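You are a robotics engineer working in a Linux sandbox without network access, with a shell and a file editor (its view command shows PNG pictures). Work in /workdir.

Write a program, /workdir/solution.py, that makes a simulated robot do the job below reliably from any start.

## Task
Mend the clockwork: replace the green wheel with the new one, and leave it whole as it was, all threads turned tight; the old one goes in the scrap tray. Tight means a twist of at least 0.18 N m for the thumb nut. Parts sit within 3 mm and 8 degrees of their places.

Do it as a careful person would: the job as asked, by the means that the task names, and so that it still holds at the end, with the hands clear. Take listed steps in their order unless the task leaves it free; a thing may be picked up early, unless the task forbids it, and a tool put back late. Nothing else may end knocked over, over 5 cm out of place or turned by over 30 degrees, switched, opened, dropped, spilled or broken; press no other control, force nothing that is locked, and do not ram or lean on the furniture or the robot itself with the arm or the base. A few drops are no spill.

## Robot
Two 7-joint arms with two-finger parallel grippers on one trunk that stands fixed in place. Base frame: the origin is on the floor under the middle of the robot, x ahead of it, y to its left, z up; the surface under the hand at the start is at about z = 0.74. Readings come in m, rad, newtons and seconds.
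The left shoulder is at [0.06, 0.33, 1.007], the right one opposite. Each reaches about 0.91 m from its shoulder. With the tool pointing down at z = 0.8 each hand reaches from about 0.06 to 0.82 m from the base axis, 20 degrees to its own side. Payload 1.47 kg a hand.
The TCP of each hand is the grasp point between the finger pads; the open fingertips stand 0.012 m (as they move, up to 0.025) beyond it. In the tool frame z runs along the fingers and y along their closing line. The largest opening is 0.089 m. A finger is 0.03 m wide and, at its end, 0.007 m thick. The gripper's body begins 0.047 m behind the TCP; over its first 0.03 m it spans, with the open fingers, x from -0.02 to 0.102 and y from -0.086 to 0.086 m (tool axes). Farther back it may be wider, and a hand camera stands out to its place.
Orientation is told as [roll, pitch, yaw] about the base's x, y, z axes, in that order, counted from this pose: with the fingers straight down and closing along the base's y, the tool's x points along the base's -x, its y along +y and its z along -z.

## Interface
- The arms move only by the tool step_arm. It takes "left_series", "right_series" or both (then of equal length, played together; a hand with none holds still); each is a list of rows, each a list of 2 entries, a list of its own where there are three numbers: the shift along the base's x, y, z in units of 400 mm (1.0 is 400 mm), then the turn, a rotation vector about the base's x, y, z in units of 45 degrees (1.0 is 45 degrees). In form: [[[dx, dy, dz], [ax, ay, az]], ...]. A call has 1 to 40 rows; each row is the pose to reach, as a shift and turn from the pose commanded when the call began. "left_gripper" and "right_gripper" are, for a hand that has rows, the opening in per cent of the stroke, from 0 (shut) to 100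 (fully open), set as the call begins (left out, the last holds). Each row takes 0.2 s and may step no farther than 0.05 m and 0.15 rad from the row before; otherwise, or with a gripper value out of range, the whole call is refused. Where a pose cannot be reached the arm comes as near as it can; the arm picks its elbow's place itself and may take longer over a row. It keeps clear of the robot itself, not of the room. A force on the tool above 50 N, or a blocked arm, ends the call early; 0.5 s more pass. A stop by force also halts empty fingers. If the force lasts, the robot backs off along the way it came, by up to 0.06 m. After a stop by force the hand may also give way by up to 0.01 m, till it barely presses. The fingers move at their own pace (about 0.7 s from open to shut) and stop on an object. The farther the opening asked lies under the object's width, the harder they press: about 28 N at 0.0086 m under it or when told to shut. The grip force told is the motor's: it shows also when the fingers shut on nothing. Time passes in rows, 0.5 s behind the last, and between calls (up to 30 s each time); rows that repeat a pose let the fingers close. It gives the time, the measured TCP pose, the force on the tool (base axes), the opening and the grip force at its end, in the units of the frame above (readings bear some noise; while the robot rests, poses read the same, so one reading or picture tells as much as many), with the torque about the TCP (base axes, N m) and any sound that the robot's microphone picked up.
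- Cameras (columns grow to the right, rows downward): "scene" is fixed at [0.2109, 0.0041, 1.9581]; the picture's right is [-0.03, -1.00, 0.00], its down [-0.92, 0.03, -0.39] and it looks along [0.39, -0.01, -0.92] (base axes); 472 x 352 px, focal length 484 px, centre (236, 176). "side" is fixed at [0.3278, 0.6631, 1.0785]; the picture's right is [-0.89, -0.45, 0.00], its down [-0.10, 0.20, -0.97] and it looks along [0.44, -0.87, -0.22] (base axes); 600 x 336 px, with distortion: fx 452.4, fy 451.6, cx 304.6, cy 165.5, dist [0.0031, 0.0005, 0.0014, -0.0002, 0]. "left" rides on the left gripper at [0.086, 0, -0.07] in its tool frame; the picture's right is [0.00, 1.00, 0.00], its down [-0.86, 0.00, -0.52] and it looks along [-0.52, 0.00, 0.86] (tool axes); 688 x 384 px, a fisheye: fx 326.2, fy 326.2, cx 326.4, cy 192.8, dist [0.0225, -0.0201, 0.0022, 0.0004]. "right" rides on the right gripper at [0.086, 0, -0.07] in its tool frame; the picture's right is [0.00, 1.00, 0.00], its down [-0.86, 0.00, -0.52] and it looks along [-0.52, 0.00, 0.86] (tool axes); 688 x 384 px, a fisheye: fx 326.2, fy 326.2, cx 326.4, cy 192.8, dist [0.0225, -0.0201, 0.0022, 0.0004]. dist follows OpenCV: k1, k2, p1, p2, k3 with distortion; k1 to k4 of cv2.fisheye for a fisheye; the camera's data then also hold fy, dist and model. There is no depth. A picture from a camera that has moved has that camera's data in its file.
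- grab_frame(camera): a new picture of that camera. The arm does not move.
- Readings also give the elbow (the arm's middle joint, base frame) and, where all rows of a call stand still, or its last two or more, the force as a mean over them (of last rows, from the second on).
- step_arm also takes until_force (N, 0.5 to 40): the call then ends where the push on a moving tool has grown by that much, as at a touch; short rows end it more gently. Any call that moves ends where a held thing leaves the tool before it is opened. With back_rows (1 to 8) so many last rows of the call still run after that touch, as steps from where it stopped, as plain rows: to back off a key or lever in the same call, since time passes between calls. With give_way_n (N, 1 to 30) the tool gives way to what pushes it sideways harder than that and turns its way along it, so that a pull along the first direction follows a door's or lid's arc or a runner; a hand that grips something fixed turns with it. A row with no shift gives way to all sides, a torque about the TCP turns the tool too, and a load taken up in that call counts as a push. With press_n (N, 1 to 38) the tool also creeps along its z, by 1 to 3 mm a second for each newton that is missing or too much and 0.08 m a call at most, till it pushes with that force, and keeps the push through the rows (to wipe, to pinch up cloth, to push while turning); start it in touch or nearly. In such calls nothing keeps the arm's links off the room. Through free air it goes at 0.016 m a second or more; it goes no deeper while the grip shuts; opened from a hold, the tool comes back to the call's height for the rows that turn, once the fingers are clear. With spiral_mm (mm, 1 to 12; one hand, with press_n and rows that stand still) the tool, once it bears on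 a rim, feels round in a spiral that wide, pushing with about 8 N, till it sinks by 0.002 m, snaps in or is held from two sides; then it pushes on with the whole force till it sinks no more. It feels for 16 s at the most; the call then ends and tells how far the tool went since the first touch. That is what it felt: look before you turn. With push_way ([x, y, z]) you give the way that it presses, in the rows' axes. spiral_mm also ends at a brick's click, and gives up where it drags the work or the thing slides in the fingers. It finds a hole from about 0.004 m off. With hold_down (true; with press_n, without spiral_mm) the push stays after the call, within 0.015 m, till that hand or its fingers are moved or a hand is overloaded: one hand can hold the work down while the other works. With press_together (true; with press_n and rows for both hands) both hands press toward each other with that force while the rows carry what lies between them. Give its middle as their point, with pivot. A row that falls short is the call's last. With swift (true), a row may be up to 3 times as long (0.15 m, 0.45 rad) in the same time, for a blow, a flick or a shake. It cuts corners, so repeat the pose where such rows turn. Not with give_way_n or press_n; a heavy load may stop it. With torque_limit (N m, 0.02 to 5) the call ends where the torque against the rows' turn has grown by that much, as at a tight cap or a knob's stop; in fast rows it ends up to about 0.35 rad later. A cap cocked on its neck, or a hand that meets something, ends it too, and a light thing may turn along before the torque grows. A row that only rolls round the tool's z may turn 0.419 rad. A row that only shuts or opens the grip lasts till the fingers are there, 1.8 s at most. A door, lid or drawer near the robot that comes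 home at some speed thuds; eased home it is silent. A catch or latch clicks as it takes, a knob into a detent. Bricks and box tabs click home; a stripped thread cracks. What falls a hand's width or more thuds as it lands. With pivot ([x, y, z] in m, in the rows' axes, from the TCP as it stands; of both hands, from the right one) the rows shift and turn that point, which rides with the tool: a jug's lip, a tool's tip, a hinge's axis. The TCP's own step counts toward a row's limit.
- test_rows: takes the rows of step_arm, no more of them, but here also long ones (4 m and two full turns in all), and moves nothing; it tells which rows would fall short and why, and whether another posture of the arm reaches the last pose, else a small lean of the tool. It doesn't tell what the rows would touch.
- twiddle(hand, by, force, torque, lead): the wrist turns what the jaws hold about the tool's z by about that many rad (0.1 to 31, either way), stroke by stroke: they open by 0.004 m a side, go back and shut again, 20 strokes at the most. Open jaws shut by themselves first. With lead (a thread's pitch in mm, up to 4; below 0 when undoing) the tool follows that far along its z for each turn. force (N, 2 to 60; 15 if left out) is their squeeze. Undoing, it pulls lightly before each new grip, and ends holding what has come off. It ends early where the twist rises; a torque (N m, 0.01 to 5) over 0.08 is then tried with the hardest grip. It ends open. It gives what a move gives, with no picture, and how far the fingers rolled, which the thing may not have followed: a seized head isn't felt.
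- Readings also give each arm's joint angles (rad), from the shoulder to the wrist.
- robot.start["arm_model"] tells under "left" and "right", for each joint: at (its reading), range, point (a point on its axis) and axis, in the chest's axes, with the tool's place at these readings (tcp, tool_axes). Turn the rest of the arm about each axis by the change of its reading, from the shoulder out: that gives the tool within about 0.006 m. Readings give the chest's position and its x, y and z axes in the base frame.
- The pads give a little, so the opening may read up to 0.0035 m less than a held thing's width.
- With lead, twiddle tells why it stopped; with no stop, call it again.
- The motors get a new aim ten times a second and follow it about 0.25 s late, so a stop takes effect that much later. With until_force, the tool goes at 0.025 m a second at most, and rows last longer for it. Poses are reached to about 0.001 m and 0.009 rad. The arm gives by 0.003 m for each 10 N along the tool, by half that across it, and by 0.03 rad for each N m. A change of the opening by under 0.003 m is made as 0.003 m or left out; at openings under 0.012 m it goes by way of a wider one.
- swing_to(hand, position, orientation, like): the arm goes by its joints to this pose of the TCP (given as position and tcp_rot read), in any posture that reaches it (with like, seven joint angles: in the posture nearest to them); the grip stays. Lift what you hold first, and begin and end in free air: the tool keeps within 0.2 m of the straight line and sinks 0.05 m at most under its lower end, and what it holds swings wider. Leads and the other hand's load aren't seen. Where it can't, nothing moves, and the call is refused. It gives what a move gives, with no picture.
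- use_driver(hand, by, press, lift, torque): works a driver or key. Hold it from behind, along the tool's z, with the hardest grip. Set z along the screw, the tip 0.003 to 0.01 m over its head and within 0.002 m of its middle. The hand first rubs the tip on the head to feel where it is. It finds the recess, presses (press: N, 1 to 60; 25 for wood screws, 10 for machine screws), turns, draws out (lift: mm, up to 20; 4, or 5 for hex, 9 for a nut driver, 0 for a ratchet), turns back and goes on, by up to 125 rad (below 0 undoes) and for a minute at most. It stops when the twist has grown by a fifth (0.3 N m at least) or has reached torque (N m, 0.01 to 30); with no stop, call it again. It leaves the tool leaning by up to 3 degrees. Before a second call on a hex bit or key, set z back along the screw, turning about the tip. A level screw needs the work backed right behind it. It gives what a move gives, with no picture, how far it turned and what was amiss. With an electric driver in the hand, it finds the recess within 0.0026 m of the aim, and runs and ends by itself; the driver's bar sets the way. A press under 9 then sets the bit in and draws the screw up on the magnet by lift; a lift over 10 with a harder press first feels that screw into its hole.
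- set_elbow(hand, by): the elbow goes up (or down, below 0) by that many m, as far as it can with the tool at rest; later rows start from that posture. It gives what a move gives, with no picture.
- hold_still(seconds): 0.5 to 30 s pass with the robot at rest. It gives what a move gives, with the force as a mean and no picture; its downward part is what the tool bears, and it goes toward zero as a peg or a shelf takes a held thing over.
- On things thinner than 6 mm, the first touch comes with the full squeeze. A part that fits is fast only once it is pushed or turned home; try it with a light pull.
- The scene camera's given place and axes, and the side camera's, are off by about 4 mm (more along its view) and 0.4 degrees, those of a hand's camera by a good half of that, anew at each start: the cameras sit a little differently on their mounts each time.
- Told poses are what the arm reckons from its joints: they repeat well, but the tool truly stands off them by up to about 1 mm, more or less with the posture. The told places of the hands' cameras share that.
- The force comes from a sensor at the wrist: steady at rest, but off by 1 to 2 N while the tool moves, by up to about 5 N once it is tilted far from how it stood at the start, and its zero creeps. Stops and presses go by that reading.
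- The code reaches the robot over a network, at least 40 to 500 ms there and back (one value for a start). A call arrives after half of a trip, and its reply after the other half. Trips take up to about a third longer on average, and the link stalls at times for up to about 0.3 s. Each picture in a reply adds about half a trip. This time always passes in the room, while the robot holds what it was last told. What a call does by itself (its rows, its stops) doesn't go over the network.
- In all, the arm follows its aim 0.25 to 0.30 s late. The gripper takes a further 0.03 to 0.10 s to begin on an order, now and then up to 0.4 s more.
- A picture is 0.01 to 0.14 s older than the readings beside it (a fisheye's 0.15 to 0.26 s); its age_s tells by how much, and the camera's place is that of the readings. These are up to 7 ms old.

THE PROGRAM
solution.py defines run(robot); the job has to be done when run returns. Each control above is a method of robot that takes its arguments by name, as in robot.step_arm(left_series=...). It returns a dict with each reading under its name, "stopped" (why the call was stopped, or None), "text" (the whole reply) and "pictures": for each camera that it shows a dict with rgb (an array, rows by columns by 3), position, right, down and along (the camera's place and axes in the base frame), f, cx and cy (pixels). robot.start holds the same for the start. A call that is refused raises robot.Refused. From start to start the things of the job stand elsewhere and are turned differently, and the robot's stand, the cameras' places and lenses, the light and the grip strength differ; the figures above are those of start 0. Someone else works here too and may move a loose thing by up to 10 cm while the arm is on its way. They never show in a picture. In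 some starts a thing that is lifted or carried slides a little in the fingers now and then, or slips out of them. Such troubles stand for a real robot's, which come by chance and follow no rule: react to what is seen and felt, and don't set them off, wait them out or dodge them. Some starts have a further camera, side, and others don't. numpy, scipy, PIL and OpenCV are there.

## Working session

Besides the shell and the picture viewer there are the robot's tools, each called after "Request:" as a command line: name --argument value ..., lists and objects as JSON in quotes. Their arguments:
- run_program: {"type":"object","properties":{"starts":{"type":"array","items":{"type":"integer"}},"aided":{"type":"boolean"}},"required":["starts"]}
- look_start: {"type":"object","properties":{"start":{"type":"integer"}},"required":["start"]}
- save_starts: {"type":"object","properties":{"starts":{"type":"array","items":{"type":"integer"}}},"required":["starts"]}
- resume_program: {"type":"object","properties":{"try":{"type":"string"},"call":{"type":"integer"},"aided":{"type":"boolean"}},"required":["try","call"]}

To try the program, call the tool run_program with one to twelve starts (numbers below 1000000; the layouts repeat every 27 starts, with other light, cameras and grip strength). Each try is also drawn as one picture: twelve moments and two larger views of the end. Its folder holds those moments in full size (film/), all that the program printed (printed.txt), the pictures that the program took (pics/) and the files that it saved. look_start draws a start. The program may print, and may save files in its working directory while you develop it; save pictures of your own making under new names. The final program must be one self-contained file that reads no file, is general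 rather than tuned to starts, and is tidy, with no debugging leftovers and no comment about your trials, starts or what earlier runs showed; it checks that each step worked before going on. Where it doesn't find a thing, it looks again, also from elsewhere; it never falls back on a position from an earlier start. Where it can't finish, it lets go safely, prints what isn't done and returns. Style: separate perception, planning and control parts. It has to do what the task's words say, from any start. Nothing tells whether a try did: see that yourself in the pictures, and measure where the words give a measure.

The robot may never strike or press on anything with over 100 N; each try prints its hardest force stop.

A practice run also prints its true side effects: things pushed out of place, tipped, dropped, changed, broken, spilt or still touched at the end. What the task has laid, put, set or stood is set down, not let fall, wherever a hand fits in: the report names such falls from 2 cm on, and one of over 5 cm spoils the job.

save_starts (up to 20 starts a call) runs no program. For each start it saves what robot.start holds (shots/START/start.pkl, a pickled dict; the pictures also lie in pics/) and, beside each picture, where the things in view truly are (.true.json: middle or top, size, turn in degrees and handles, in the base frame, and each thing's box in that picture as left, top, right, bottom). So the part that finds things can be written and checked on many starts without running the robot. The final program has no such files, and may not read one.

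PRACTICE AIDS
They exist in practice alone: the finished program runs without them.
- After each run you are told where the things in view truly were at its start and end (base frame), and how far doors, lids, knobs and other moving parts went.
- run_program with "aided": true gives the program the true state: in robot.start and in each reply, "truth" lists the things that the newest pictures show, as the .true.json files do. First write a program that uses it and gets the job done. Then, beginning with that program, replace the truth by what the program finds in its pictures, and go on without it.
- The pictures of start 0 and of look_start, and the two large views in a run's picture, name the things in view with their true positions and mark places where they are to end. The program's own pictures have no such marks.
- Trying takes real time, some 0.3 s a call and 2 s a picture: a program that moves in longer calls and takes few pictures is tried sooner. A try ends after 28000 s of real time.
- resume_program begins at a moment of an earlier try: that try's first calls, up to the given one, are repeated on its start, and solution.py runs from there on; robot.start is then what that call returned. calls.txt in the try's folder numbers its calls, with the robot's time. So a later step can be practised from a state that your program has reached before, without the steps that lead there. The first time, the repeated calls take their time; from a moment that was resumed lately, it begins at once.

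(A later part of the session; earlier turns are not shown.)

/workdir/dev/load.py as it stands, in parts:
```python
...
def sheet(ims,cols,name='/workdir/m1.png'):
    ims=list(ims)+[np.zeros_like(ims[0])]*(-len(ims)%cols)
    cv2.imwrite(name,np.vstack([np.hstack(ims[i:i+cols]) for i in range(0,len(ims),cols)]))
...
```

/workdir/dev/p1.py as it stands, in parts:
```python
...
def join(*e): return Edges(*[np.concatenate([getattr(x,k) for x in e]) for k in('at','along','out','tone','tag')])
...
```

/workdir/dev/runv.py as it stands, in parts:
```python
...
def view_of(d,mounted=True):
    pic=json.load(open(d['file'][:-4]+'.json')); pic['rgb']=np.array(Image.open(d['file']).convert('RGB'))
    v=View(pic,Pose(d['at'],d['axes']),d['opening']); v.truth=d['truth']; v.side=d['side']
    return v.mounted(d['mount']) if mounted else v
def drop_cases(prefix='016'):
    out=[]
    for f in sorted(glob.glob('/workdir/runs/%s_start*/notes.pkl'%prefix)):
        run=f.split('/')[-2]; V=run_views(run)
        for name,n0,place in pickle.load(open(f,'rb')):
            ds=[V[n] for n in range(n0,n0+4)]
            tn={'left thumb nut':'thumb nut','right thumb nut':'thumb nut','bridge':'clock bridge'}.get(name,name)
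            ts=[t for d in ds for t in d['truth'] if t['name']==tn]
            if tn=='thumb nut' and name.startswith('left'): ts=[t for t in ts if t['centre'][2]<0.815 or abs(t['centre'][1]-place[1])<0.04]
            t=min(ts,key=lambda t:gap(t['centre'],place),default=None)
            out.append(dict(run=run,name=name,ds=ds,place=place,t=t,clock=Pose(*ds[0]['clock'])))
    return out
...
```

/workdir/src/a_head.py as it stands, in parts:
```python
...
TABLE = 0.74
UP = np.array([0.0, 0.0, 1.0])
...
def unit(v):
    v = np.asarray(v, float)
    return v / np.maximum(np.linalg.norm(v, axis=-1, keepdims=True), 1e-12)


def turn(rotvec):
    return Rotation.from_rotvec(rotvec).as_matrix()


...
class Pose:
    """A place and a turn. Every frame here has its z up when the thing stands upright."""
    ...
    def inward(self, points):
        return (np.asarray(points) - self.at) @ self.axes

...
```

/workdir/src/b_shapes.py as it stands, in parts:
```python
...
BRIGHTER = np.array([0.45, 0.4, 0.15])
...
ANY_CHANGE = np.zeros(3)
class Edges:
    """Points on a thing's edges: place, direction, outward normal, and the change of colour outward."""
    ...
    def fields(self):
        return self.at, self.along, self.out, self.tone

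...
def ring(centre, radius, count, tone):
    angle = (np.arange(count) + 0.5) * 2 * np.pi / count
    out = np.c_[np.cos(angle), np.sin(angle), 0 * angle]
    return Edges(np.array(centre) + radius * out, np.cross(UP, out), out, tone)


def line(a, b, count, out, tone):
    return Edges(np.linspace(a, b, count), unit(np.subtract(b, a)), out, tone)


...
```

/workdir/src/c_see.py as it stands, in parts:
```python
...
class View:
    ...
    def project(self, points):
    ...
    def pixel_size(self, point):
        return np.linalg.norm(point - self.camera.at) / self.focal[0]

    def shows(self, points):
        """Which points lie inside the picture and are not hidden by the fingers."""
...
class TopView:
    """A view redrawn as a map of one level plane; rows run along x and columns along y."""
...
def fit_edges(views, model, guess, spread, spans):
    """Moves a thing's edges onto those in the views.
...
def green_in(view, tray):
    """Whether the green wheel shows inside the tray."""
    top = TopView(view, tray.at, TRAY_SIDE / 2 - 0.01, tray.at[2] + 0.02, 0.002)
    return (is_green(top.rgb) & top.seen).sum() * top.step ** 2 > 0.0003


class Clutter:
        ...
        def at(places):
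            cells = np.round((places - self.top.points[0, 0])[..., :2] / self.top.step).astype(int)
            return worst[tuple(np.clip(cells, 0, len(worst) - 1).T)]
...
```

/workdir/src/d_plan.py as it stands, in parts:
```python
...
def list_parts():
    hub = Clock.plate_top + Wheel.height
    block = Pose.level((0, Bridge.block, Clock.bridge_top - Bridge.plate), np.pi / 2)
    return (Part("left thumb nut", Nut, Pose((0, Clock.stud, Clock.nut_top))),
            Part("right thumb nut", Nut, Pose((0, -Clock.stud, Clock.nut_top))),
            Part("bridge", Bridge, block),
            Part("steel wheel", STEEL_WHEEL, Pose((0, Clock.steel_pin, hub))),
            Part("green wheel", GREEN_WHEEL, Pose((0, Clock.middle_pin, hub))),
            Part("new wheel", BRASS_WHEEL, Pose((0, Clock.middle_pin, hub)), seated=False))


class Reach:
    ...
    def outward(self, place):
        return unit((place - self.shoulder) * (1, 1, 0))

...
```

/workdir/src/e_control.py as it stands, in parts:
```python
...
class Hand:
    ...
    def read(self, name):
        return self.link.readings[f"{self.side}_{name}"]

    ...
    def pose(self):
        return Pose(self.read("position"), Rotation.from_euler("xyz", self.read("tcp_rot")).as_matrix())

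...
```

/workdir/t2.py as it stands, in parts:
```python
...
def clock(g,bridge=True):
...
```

View /workdir/m1.png

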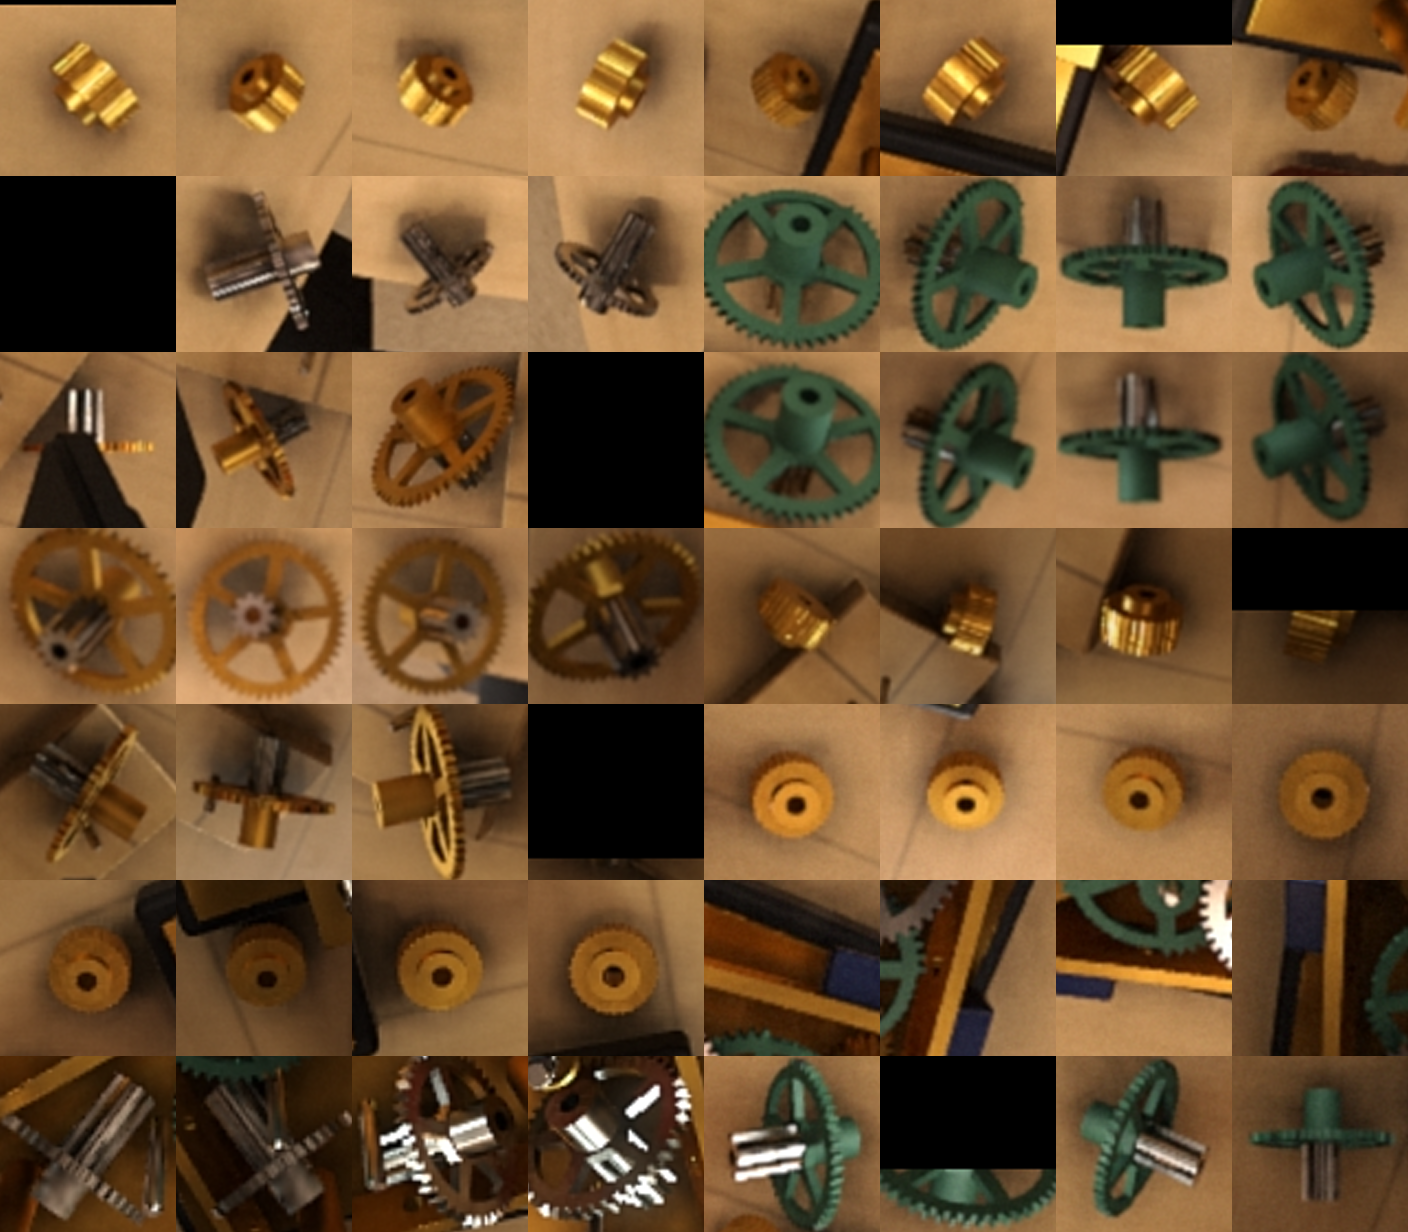

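```bash
cd /workdir; cat > dev/solid.py <<'E'
def soft_box(over):
    """Signed distance from how far points stand out beyond a solid's faces."""
    over = np.stack(np.broadcast_arrays(*over))
    return np.linalg.norm(np.maximum(over, 0), axis=0) + np.minimum(over.max(0), 0)

class Solid:
    def edges(self, eye):
        edges = self.all_edges(eye)
        rays = edges.at[:, None] + unit(eye - edges.at)[:, None] * np.r_[0.0008, np.arange(0.002, 0.045, 0.002)][:, None]
        return edges[self.distance(rays).min(1) > -0.0003]

@dataclass(frozen=True)
class Turned(Solid):
    drums: tuple
    bore: float
    window: float = 0.0
    def distance(self, points):
        r, z = np.hypot(points[..., 0], points[..., 1]), points[..., 2]
        return np.min([soft_box((np.maximum(r - radius, (self.window - r) if radius > self.window > 0 else -1), np.maximum(z - top, bottom - z)))
                       for radius, top, bottom in self.drums], axis=0)
    @property
    def height(self): return -self.drums[-1][2]
    @property
    def middle(self):
        _, top, bottom = max(self.drums)
        return np.array([0, 0, (top + bottom) / 2])
    def all_edges(self, eye):
        widest, top, bottom = max(self.drums)
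        circles = {(widest, top), (widest, bottom), (self.drums[0][0], 0), (self.drums[-1][0], -self.height)}
        circles |= {(self.window, top), (self.window, bottom)} if self.window else set()
        edges = [ring((0, 0, z), r, round(14 + 1500 * r), ANY_CHANGE) for r, z in sorted(circles)]
        edges += [ring((0, 0, z), self.bore, 12, BRIGHTER) for z in (0, -self.height)]
        aside = np.hypot(*eye[:2])
        for radius, top, bottom in self.drums:
            count = int((top - bottom) * 600 * aside / np.linalg.norm(eye))
            if count > 2:
                for angle in np.arctan2(eye[1], eye[0]) + np.array([1, -1]) * np.arccos(min(radius / aside, 1)):
                    out = np.array([np.cos(angle), np.sin(angle), 0])
                    edges.append(line(radius * out + (top - 0.001) * UP, radius * out + (bottom + 0.001) * UP, count, out, ANY_CHANGE))
        return sum(edges[1:], edges[0])

def mk(knurl=0.010,collar=0.007,rk=0.0126): return Turned(((rk,0,-knurl),(collar,-knurl,-0.015)),0.003)
def wheel(radius,disc,teeth=-0.0002,pin=0.0066): return Turned(((0.007,0,-disc),(radius+teeth,-disc,-disc-0.004),(pin,-disc-0.004,-0.041)),0.0026,radius-0.0048)
NUT=mk(); BR=wheel(0.026,0.017); ST=wheel(0.023,0.011)

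def directions(count, low=-1.0):
    z = 1 - (np.arange(count) + 0.5) / count * (1 - low)
    angle = np.arange(count) * np.pi * (3 - np.sqrt(5))
    return np.c_[np.sqrt(1 - z ** 2) * np.cos(angle), np.sqrt(1 - z ** 2) * np.sin(angle), z]

def leaning(axis):
    """The shortest turn that takes the upright to that axis."""
    return turn(unit(np.cross(UP, axis) + (1e-9, 0, 0)) * np.arccos(np.clip(axis[2], -1, 1)))

def edge_field(view,sigma=1.5,floor=0.012):
    smooth = cv2.GaussianBlur(np.log(view.rgb + 0.25 * view.level), (0, 0), sigma)
    dy, dx = np.gradient(smooth, axis=(0, 1))
    return (((dx + 1j * dy) ** 2).sum(2) / ((dx ** 2 + dy ** 2).sum(2) + 3 * floor ** 2)).astype(np.complex64)

class EdgeSpace:
    STEP = 0.002
    WAYS = directions(40, 0.0)
    def __init__(self, views, centre, half, top=0.1, **kw):
        ticks = np.arange(-half, half, self.STEP)
        self.points = np.stack(np.meshgrid(centre[0] + ticks, centre[1] + ticks, TABLE + np.arange(-0.024, top+0.01, self.STEP), indexing="ij"), -1)
        self.evidence = np.zeros((len(self.WAYS), *self.points.shape[:3]), np.float32)
        witnesses = 0
        for view in views:
            pixels = view.project(self.points)
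            seen = view.shows(self.points)
            field = edge_field(view,**kw)
            columns, rows = np.moveaxis(np.round(pixels).astype(int) * seen[..., None], -1, 0)
            edge = field[rows, columns].conj() * seen
            slopes = np.array(np.gradient((pixels @ (1, 1j)).astype(np.complex64)))
            for evidence, way in zip(self.evidence, self.WAYS.astype(np.float32)):
                along = np.tensordot(way, slopes, 1) ** 2
                evidence -= (along * edge).real / (np.abs(along) + 0.3)
            witnesses = witnesses + seen
        self.evidence /= np.maximum(witnesses, 2.5).astype(np.float32)

    def guesses(self, shape, turns, count):
        reach = 15
        size = np.array(self.points.shape[:3]) - 2 * reach
        best, which = np.full(size, -1, np.float32), np.zeros(size, int)
        for k, axes in enumerate(turns):
            edges = shape.edges(shape.middle + 0.3 * axes[2])
            cells = np.round((edges.at - shape.middle) @ axes.T / self.STEP).astype(int) + reach
            ways = np.abs(edges.along @ axes.T @ self.WAYS.T).argmax(1)
            score = np.zeros(size, np.float32)
            for way, (x, y, z) in zip(ways, cells):
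                score += self.evidence[way, x:x + size[0], y:y + size[1], z:z + size[2]]
            score /= len(ways)
            which[score > best] = k
            best = np.maximum(best, score)
        peaks = np.argwhere(best == maximum_filter(best, 5))
        peaks = peaks[np.argsort(-best[tuple(peaks.T)])[:count]]
        return [(best[tuple(p)], Pose(self.points[tuple(p + reach)], turns[which[tuple(p)]]) @ Pose(-shape.middle)) for p in peaks]
SH={'left thumb nut':NUT,'right thumb nut':NUT,'steel wheel':ST,'green wheel':BR,'new wheel':BR}
E
cat > t12.py <<'E'
exec(open('/workdir/dev/runv.py').read()); exec(open('/workdir/dev/solid.py').read())
import time
from multiprocessing import Pool
C=drop_cases(); TURNS=[leaning(a) for a in directions(260)]
def work(i):
    c=C[i]; sh=SH[c['name']]; vs=[view_of(d) for d in c['ds']]
    t0=time.time(); S=EdgeSpace(vs,c['place'],0.13); t1=time.time(); G=S.guesses(sh,TURNS,12); t2=time.time()
    mid=lambda p:p.outward((0,0,-sh.height/2))
    s='%d %s %s %.0fs %.0fs '%(i,c['run'][9:],c['name'][:5],t1-t0,t2-t1)
    if c['t']:
        s+='T%d off%.0f '%(c['t']['tilt'],1e3*np.abs(np.array(c['t']['centre'])-c['place'])[:2].max())
        s+=' '.join('%.2f'%g+('[%.0fmm %d]'%(1e3*np.linalg.norm(mid(p)-c['t']['centre']),np.degrees(p.tilt)) if np.linalg.norm(mid(p)-c['t']['centre'])<0.012 else '') for g,p in G[:8])
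    else: s+=' '.join('%.2f'%g for g,p in G[:4])+str(mid(G[0][1])*1e3)+'%d'%np.degrees(G[0][1].tilt)
    return s,i,[(g,p.at,p.axes) for g,p in G]
idx=[i for i,c in enumerate(C) if c['name']!='bridge' and c['run'] not in('016_start5',)]
R={}
with Pool(os.cpu_count()) as P:
    for s,i,G in P.imap(work,idx): print(s,flush=True); R[i]=G
pickle.dump(R,open('guess.pkl','wb'))
E
nproc; free -g | head -2; OMP_NUM_THREADS=1 OPENBLAS_NUM_THREADS=1 timeout 560 python3 t12.py
```

```text
2
               total        used        free      shared  buff/cache   available
Mem:               3           0           3           0           0           3
0 18 left  5s 6s T90 off81 0.38 0.38[4mm 26] 0.38[12mm 19] 0.38 0.37 0.37 0.37 0.37
1 18 right 6s 5s T90 off93 0.43[5mm 40] 0.38 0.38 0.37 0.37 0.37 0.36 0.36
2 18 steel 5s 12s T60 off156 0.32 0.32 0.32 0.32 0.32 0.31 0.30 0.30
3 18 green 6s 12s T47 off29 0.40[3mm 134] 0.29 0.29 0.28 0.28 0.28 0.28 0.28
4 18 new w 5s 12s T48 off152 0.30 0.29 0.29 0.29 0.29 0.29 0.29 0.28
5 2 left  6s 6s 0.73 0.39 0.37 0.37[535.68  69.64 747.53]8
6 2 right 6s 6s 0.41 0.39 0.38 0.38[679.59 -54.26 765.64]19
7 2 steel 5s 12s T0 off2 0.53[2mm 5] 0.46 0.44 0.31 0.31 0.31 0.31 0.30
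8 2 green 6s 12s T48 off41 0.47 0.40[2mm 134] 0.27 0.27 0.27 0.26 0.26 0.26
9 2 new w 5s 12s T139 off58 0.52[2mm 45] 0.30 0.29 0.29 0.28 0.28 0.28 0.27
10 20 left  6s 6s 0.77 0.35 0.34 0.34[589.08 107.24 747.53]8
11 20 right 6s 6s 0.47 0.41 0.41 0.38[730.76  -5.31 765.55]11
13 20 steel 5s 11s 0.55 0.32 0.31 0.31[534.14  19.4  766.53]5
14 20 green 5s 13s 0.55 0.48 0.33 0.30[623.47  64.1  786.51]5
15 20 new w 5s 13s 0.50 0.39 0.38 0.37[623.03  64.84 789.46]166
16 21 left  6s 6s T90 off94 0.37 0.37 0.37 0.36[5mm 166] 0.35 0.35 0.35 0.35
17 21 right 5s 6s T0 off1 0.41 0.40 0.39 0.37 0.37 0.37 0.37 0.36
19 21 steel 5s 12s T1 off47 0.49 0.44[2mm 8] 0.33 0.32 0.32 0.31 0.31 0.31
20 21 green 5s 13s T0 off39 0.48 0.36[3mm 11] 0.35 0.35 0.35 0.33 0.32 0.32
21 21 new w 6s 12s T48 off115 0.34 0.34 0.33 0.32 0.31 0.31 0.30 0.28
22 22 left  6s 7s T180 off42 0.71[2mm 174] 0.37 0.37 0.37 0.37 0.37 0.36 0.36
23 22 right 6s 6s T180 off28 0.71[3mm 15] 0.36 0.35 0.35 0.35 0.35 0.35 0.34
25 22 steel 6s 12s T60 off29 0.47 0.43 0.33 0.32 0.32 0.32 0.31 0.31
26 22 green 6s 14s T138 off99 0.31[2mm 132] 0.30 0.29 0.28 0.28 0.28 0.28 0.27
27 22 new w 5s 14s T48 off12 0.42[2mm 53] 0.28 0.26 0.26 0.26 0.26 0.25 0.25
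28 23 left  6s 7s 0.75 0.37 0.36 0.36[529.15  18.24 747.57]13
29 23 right 5s 6s 0.71 0.41 0.39 0.39[528.56  17.41 748.47]171
31 23 steel 6s 13s T60 off20 0.35 0.34 0.33 0.32 0.31 0.31 0.31 0.31
32 23 green 6s 14s 0.45 0.28 0.28 0.28[491.43  10.85 760.85]40
33 24 left  6s 6s 0.72 0.36 0.35 0.35[445.46 179.89 747.66]20
34 24 right 6s 6s 0.41 0.41 0.41 0.40[705.09 109.79 761.01]113
36 24 steel 6s 12s 0.52 0.46 0.34 0.33[563.91  24.86 779.41]171
37 24 green 6s 14s 0.44 0.44 0.43 0.37[563.13  22.3  769.45]164
38 24 new w 6s 13s 0.36 0.33 0.33 0.32[527.47 119.7  788.51]5
39 25 left  6s 6s T137 off27 0.51[1mm 27] 0.40 0.38 0.37 0.36 0.35 0.35 0.35
40 25 right 6s 6s T180 off50 0.72[2mm 13] 0.37 0.37 0.35 0.35 0.35 0.35 0.35
42 25 steel 6s 13s T50 off16 0.32[4mm 50] 0.32 0.31 0.31 0.30 0.30 0.30 0.30
43 25 green 6s 13s T139 off38 0.43[1mm 137] 0.28 0.28 0.27 0.27 0.27 0.26 0.26
44 25 new w 6s 12s T47 off141 0.36 0.33 0.32 0.31 0.30 0.29 0.29 0.29
45 3 left  6s 6s 0.70 0.36 0.36 0.36[486.48  36.44 745.53]8
46 3 right 6s 6s 0.75 0.49 0.40 0.39[ 467.69 -115.31  749.61]16
47 3 steel 6s 12s 0.40 0.34 0.32 0.31[ 469.04 -116.4   738.53]5
48 3 green 5s 13s 0.55 0.34 0.32 0.31[524.97 -28.7  788.51]5
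49 3 new w 5s 13s 0.53 0.48 0.33 0.32[523.67 -28.65 786.51]5
```

```bash
cd /workdir; cat > t13.py <<'E'
exec(open('/workdir/dev/runv.py').read())
C=drop_cases(); ims=[]
for i,k in eval(sys.argv[1]):
    c=C[i]; v=view_of(c['ds'][k])
    top=TopView(v,c['clock'].outward((-0.14,0,0)),0.08,TABLE,0.004)
    wood=np.median(top.rgb[top.seen],axis=0); print(i,wood)
    rgb=cv2.GaussianBlur(v.rgb,(0,0),0.8)+0.06*wood
    l=np.log(rgb/wood); b=l[...,2]-(l[...,0]+l[...,1])/2; g=l[...,1]-l[...,0]
    m=np.stack([np.clip(b*400,0,255),np.clip(g*400,0,255),np.clip(-b*400,0,255)],-1).astype(np.uint8)
    ims+=[v.rgb[...,::-1].astype(np.uint8),m]
sheet(ims,2)
E
python3 t13.py "[(25,2),(31,1),(39,1),(42,3)]"
```

```text
25 [166.21 127.41  78.52]
31 [153.34 117.55  73.49]
39 [195.13 158.   104.24]
42 [130.65  95.52  56.64]
```

View /workdir/m1.png

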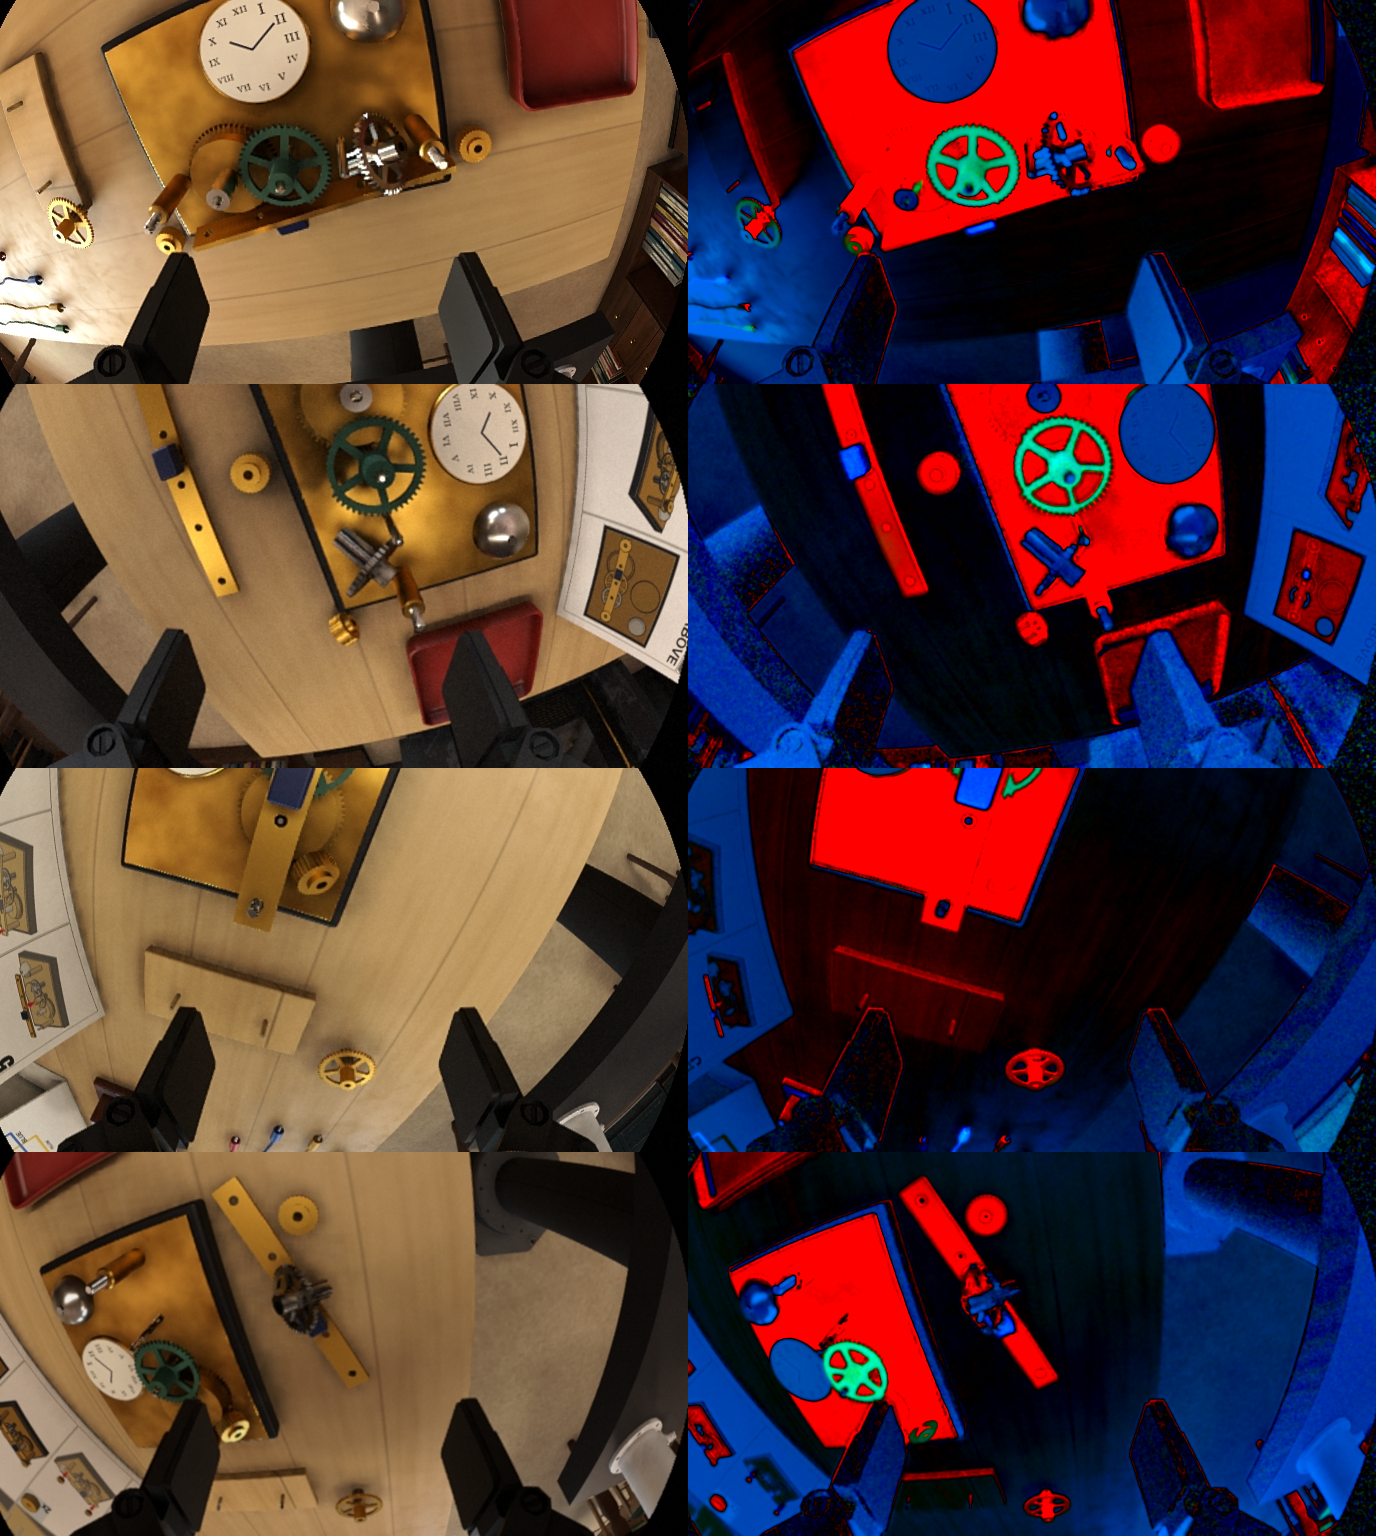

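```bash
cd /workdir; cat > dev/solid.py <<'E'
BRASS, GREEN, STEEL, BLUE = range(4)

def soft_box(*over):
    """Signed distance from how far points stand out beyond each pair of a solid's faces."""
    return np.sqrt(sum(np.maximum(d, 0) ** 2 for d in over)) + np.minimum(functools.reduce(np.maximum, over), 0)
import functools
def join(edges): return Edges(*(np.vstack(f) for f in zip(*(e.fields() for e in edges))))

@dataclass(frozen=True)
class Drum:
    radius: float
    top: float
    bottom: float
    material: int = BRASS
    window: float = -1.0
    def distance(self, points):
        r, z = np.hypot(points[..., 0], points[..., 1]), points[..., 2]
        return soft_box(np.maximum(r - self.radius, self.window - r), np.maximum(z - self.top, self.bottom - z))
    @functools.cached_property
    def creases(self):
        return join([ring((0, 0, z), r, round(12 + 1200 * r), ANY_CHANGE) for r in (self.radius, self.window) if r > 0 for z in (self.top, self.bottom)])
    def outline(self, eye):
        aside = np.hypot(*eye[:2])
        count = int((self.top - self.bottom) * 500 * aside / np.linalg.norm(eye))
        if count < 3: return []
        angles = np.arctan2(eye[1], eye[0]) + np.array([1, -1]) * np.arccos(min(self.radius / aside, 1))
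        out = np.repeat(np.c_[np.cos(angles), np.sin(angles), [0, 0]], count, 0)
        z = np.tile(np.linspace(self.top - 0.001, self.bottom + 0.001, count), 2)
        return [Edges(self.radius * out + z[:, None] * UP, UP, out, ANY_CHANGE)]
    @functools.cached_property
    def core(self):
        r = (self.radius + self.window) / 2 if self.window > 0 else 0.7 * self.radius
        levels = np.linspace(self.top, self.bottom, 2 + round((self.top - self.bottom) / 0.005))[1:-1]
        return np.vstack([ring((0, 0, z), r, round(1000 * r), ANY_CHANGE).at for z in levels])

class Solid:
    def __init__(self, pieces, holes, middle):
        self.pieces, self.middle = pieces, np.array(middle)
        self.creases = join([piece.creases for piece in pieces] + holes)
        buried = sum(piece.distance(self.creases.at) < 1e-4 for piece in pieces) > 1
        self.creases = self.creases[~buried]
        self.core = np.vstack([piece.core for piece in pieces])
        self.material = np.concatenate([[piece.material] * len(piece.core) for piece in pieces])
        self.height=-min(p.bottom for p in pieces)
    def distance(self, points):
        return np.min([piece.distance(points) for piece in self.pieces], axis=0)
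    def edges(self, eye):
        edges = join([self.creases] + [e for piece in self.pieces for e in piece.outline(eye)])
        rays = edges.at[:, None] + unit(eye - edges.at)[:, None] * np.r_[0.0008, 0.002, np.arange(0.004, 0.04, 0.003)][:, None]
        return edges[self.distance(rays).min(1) > -0.0002]

def bores(r,h): return [ring((0,0,z),r,12,BRIGHTER) for z in (0,-h)]
def mk(knurl=0.010,collar=0.007,rk=0.0126): return Solid([Drum(rk,0,-knurl),Drum(collar,-knurl,-0.015)],bores(0.003,0.015),(0,0,-knurl/2))
def wheel(radius,disc,m,teeth=-0.0002,pin=0.0066): return Solid([Drum(0.007,0,-disc,m),Drum(radius+teeth,-disc,-disc-0.004,m,radius-0.0048),Drum(pin,-disc-0.004,-0.041,STEEL)],bores(0.0026,0.041),(0,0,-disc-0.002))
NUT=mk(); BR=wheel(0.026,0.017,BRASS); GR=wheel(0.026,0.017,GREEN); ST=wheel(0.023,0.011,STEEL)

def directions(count, low=-1.0):
    z = 1 - (np.arange(count) + 0.5) / count * (1 - low)
    angle = np.arange(count) * np.pi * (3 - np.sqrt(5))
    return np.c_[np.sqrt(1 - z ** 2) * np.cos(angle), np.sqrt(1 - z ** 2) * np.sin(angle), z]

def leaning(axis):
    """The shortest turn that takes the upright to that axis."""
    return turn(unit(np.cross(UP, axis) + (1e-9, 0, 0)) * np.arccos(np.clip(axis[2], -1, 1)))

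def ramp(x,a,b): return np.clip((x-a)/(b-a),0,1)
def wood_colour(views,clock):
    tops=[TopView(v,clock.at,0.22,TABLE,0.006) for v in views]
    return np.median(np.vstack([t.rgb[t.seen]/t.level for t in tops]),axis=0)

class Sight:
    def __init__(self, view, wood, floor=0.02, sigma=1.3):
        self.view = view
        light = np.log(cv2.GaussianBlur(view.rgb, (0, 0), 0.8) / (wood * view.level) + 0.06).astype(np.float32)
        bluer, greener = light[..., 2] - light[..., :2].mean(2), light[..., 1] - light[..., 0]
        self.materials = np.stack([ramp(-bluer, 0.15, 0.45) * ramp(greener, -0.55, -0.4), ramp(greener, 0.25, 0.5),
                                   ramp(bluer, 0, 0.2) * ramp(greener, 0.45, 0.3), ramp(bluer, 0.5, 0.8)])
        layers = np.dstack([np.log(view.rgb + 0.25 * view.level), 0.7 * np.clip(bluer, -0.6, 0.6)])
        dy, dx = np.gradient(cv2.GaussianBlur(layers, (0, 0), sigma), axis=(0, 1))
        energy = (dx ** 2 + dy ** 2).sum(2)
        self.field = ((dx + 1j * dy) ** 2).sum(2) / (energy + 3 * floor ** 2)
        self.field = self.field.astype(np.complex64)
        self.busy = energy / (energy + 3 * floor ** 2)

    def match(self, shape, pose, shifts):
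        """Sums and counts of how well the edges and the materials agree with the picture, for the pose at each of these shifts."""
        view = self.view
        edges = shape.edges(pose.inward(view.camera.at))
        middle = pose.outward(shape.middle)
        points = pose.outward(np.vstack([edges.at, shape.core]))
        pixels = view.project(points) @ (1, 1j)
        n = len(edges.at)
        along = (view.project(points[:n] + 1e-4 * edges.along @ pose.axes.T) @ (1, 1j) - pixels[:n])
        centres = view.project(middle + shifts) @ (1, 1j)
        scales = np.linalg.norm(middle - view.camera.at) / np.linalg.norm(middle + shifts - view.camera.at, axis=1)
        spots = (centres[:, None] + 0.5 + 0.5j).astype(np.complex64) + scales[:, None].astype(np.float32) * (pixels - view.project(middle) @ (1, 1j)).astype(np.complex64)
        cells = spots.imag.astype(np.int32) * view.rgb.shape[1] + spots.real.astype(np.int32)
        edge = -(self.field.take(cells[:, :n], mode="clip") @ (along.conj() / np.abs(along)).astype(np.complex64) ** 2).real / n
        stuff = self.materials.take(cells[:, n:] + (shape.material * self.field.size).astype(np.int32), mode="clip").mean(1)
        return edge, stuff

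def agreement(sights, shape, pose, shifts=np.zeros((1,3))):
    return np.mean([s.match(shape, pose, shifts) for s in sights], axis=0)

def witnesses(sights, shape, place):
    probes = place + 0.8 * shape.pieces[-2].radius * np.vstack([np.eye(3), -np.eye(3)])
    return [s for s in sights if s.view.shows(probes).mean() > 0.7]

def promise(sights, shape, places):
    """How much each place looks like the middle of a thing of that material in all pictures."""
    votes = []
    for s in sights:
        size = max(p.radius for p in shape.pieces) / 2 / s.view.pixel_size(places.mean(0))
        blob = cv2.GaussianBlur(s.materials[shape.material[0]] * s.busy, (0, 0), size)
        columns, rows = np.round(s.view.project(places)).astype(int).T
        seen = s.view.shows(places)
        votes.append(np.where(seen, blob[rows * seen, columns * seen], np.nan))
    count = np.isfinite(votes).sum(0)
    return np.where(count >= 2, np.exp(np.nansum(np.log(np.array(votes) + 0.01), 0) / np.maximum(count, 1)) * np.minimum(count, 3) / 3, 0)
SH={'left thumb nut':NUT,'right thumb nut':NUT,'steel wheel':ST,'green wheel':GR,'new wheel':BR}
E
cat > t14.py <<'E'
exec(open('/workdir/dev/runv.py').read()); exec(open('/workdir/dev/solid.py').read())
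import time
from multiprocessing import Pool
C=drop_cases(); TURNS=[leaning(a) for a in directions(220)]
g=np.arange(-3,4)*0.0022; SHIFTS=np.stack(np.meshgrid(g,g,g),-1).reshape(-1,3)
def work(i):
    c=C[i]; sh=SH[c['name']]; vs=[view_of(d) for d in c['ds']]
    wood=wood_colour(vs,c['clock']); S=[Sight(v,wood) for v in vs]
    place=np.array(c['t']['centre']); S=witnesses(S,sh,place)
    if len(S)<2: return '%d few'%i,None
    t0=time.time()
    sc=np.array([agreement(S,sh,Pose(place,a)@Pose(-sh.middle),SHIFTS) for a in TURNS]); tot=sc[:,0]+0.4*sc[:,1]
    k,j=np.unravel_index(tot.argmax(),tot.shape); p=Pose(place+SHIFTS[j],TURNS[k])@Pose(-sh.middle)
    far=np.array([a[:,2]@TURNS[k][:,2]<0.8 for a in TURNS]); t1=time.time()
    mid=lambda p:p.outward((0,0,-sh.height/2))
    f=fit_edges([s.view for s in S],sh.edges,p,(0.002,0.002,0.002,0.1,0.1,0),(4,3,2,1.5)); a=agreement(S,sh,f.pose)[:,0]
    s='%d %s %s n%d %.1fs T%d | %.2f+%.2f=%.2f (2nd %.2f) %.0fmm %d | fit q%.2f %.2f+%.2f=%.2f %.1fmm %d'%(i,c['run'][9:],c['name'][:5],len(S),t1-t0,c['t']['tilt'],*sc[k,:,j],tot[k,j],tot[far].max(),1e3*np.linalg.norm(mid(p)-place),np.degrees(p.tilt),f.support,*a,a[0]+0.4*a[1],1e3*np.linalg.norm(mid(f.pose)-place),np.degrees(f.pose.tilt))
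    return s,(i,f.pose.at,f.pose.axes)
idx=[i for i,c in enumerate(C) if c['name']!='bridge' and c['t']]
R=[]
with Pool(2) as P:
    for s,r in P.imap(work,idx): print(s,flush=True); R+=[r] if r else []
pickle.dump(R,open('poses.pkl','wb'))
E
OMP_NUM_THREADS=1 OPENBLAS_NUM_THREADS=1 timeout 560 python3 t14.py
```

```text
0 18 left  n4 0.6s T90 | 0.40+0.82=0.73 (2nd 0.72) 3mm 31 | fit q0.39 0.40+0.82=0.72 3.5mm 30
1 18 right n4 0.5s T90 | 0.48+0.98=0.87 (2nd 0.82) 2mm 92 | fit q0.63 0.54+0.97=0.93 1.4mm 90
2 18 steel n3 0.8s T60 | 0.32+0.66=0.58 (2nd 0.48) 2mm 64 | fit q0.64 0.44+0.64=0.69 1.0mm 59
3 18 green n4 1.3s T47 | 0.40+0.69=0.68 (2nd 0.62) 2mm 49 | fit q0.61 0.57+0.76=0.87 0.1mm 46
4 18 new w n2 0.6s T48 | 0.36+0.70=0.64 (2nd 0.53) 3mm 52 | fit q0.67 0.49+0.71=0.77 2.6mm 47
7 2 steel n4 1.1s T0 | 0.48+0.64=0.73 (2nd 0.71) 1mm 5 | fit q0.61 0.58+0.72=0.87 0.8mm 0
8 2 green n4 1.2s T48 | 0.38+0.66=0.64 (2nd 0.62) 2mm 49 | fit q0.57 0.56+0.76=0.86 1.6mm 48
9 2 new w n4 1.2s T139 | 0.53+0.65=0.79 (2nd 0.66) 2mm 145 | fit q0.56 0.61+0.71=0.89 0.8mm 139
16 21 left  n3 0.4s T90 | 0.48+0.89=0.83 (2nd 0.74) 0mm 88 | fit q0.66 0.49+0.90=0.85 0.3mm 89
17 21 right n4 0.7s T0 | 0.75+0.99=1.15 (2nd 0.81) 0mm 5 | fit q0.83 0.79+0.99=1.19 0.3mm 0
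19 21 steel n4 1.3s T1 | 0.42+0.71=0.70 (2nd 0.62) 1mm 9 | fit q0.57 0.47+0.70=0.75 0.6mm 4
20 21 green n4 1.1s T0 | 0.37+0.59=0.61 (2nd 0.58) 1mm 5 | fit q0.54 0.45+0.58=0.68 1.0mm 0
21 21 new w n3 0.9s T48 | 0.48+0.76=0.78 (2nd 0.46) 2mm 50 | fit q0.64 0.51+0.78=0.82 0.5mm 49
22 22 left  n4 0.5s T180 | 0.81+0.99=1.20 (2nd 1.18) 0mm 5 | fit q0.74 0.79+0.99=1.18 3.3mm 1
23 22 right n4 0.5s T180 | 0.81+1.00=1.21 (2nd 1.15) 2mm 5 | fit q0.70 0.77+0.99=1.17 3.3mm 2
25 22 steel n4 1.2s T60 | 0.30+0.75=0.60 (2nd 0.40) 4mm 66 | fit q0.66 0.46+0.70=0.74 1.5mm 60
26 22 green n3 0.8s T138 | 0.35+0.88=0.71 (2nd 0.41) 2mm 132 | fit q0.50 0.38+0.89=0.74 0.9mm 132
27 22 new w n4 1.2s T48 | 0.43+0.66=0.69 (2nd 0.59) 2mm 44 | fit q0.63 0.51+0.66=0.77 0.7mm 47
31 23 steel n4 1.0s T60 | 0.35+0.80=0.67 (2nd 0.42) 3mm 58 | fit q0.61 0.44+0.78=0.75 1.4mm 59
39 25 left  n4 0.6s T137 | 0.58+0.77=0.89 (2nd 0.87) 3mm 23 | fit q0.40 0.59+0.76=0.90 2.3mm 23
40 25 right n4 0.6s T180 | 0.84+0.99=1.24 (2nd 1.18) 0mm 5 | fit q0.78 0.80+1.00=1.20 3.0mm 1
42 25 steel n4 1.1s T50 | 0.30+0.59=0.54 (2nd 0.44) 1mm 46 | fit q0.52 0.42+0.56=0.64 0.7mm 49
43 25 green n4 1.3s T139 | 0.37+0.76=0.68 (2nd 0.60) 2mm 138 | fit q0.48 0.49+0.80=0.81 0.4mm 140
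44 25 new w n3 0.8s T47 | 0.60+0.34=0.74 (2nd 0.73) 5mm 43 | fit q0.71 0.63+0.38=0.78 1.1mm 45
50 5 left  n4 0.5s T0 | 0.71+0.97=1.10 (2nd 0.81) 1mm 12 | fit q0.78 0.81+0.98=1.21 0.9mm 0
51 5 right n4 0.6s T0 | 0.64+0.99=1.03 (2nd 0.79) 2mm 5 | fit q0.80 0.77+1.00=1.17 1.2mm 0
53 5 steel n4 1.0s T0 | 0.17+0.16=0.23 (2nd 0.22) 2mm 5 | fit q0.36 0.20+0.18=0.27 1.9mm 0
54 5 green n4 1.1s T0 | 0.20+0.35=0.34 (2nd 0.31) 4mm 174 | fit q0.36 0.21+0.35=0.35 4.4mm 175
55 5 new w n4 1.1s T47 | 0.40+0.68=0.68 (2nd 0.49) 2mm 45 | fit q0.70 0.43+0.66=0.69 0.8mm 46
```

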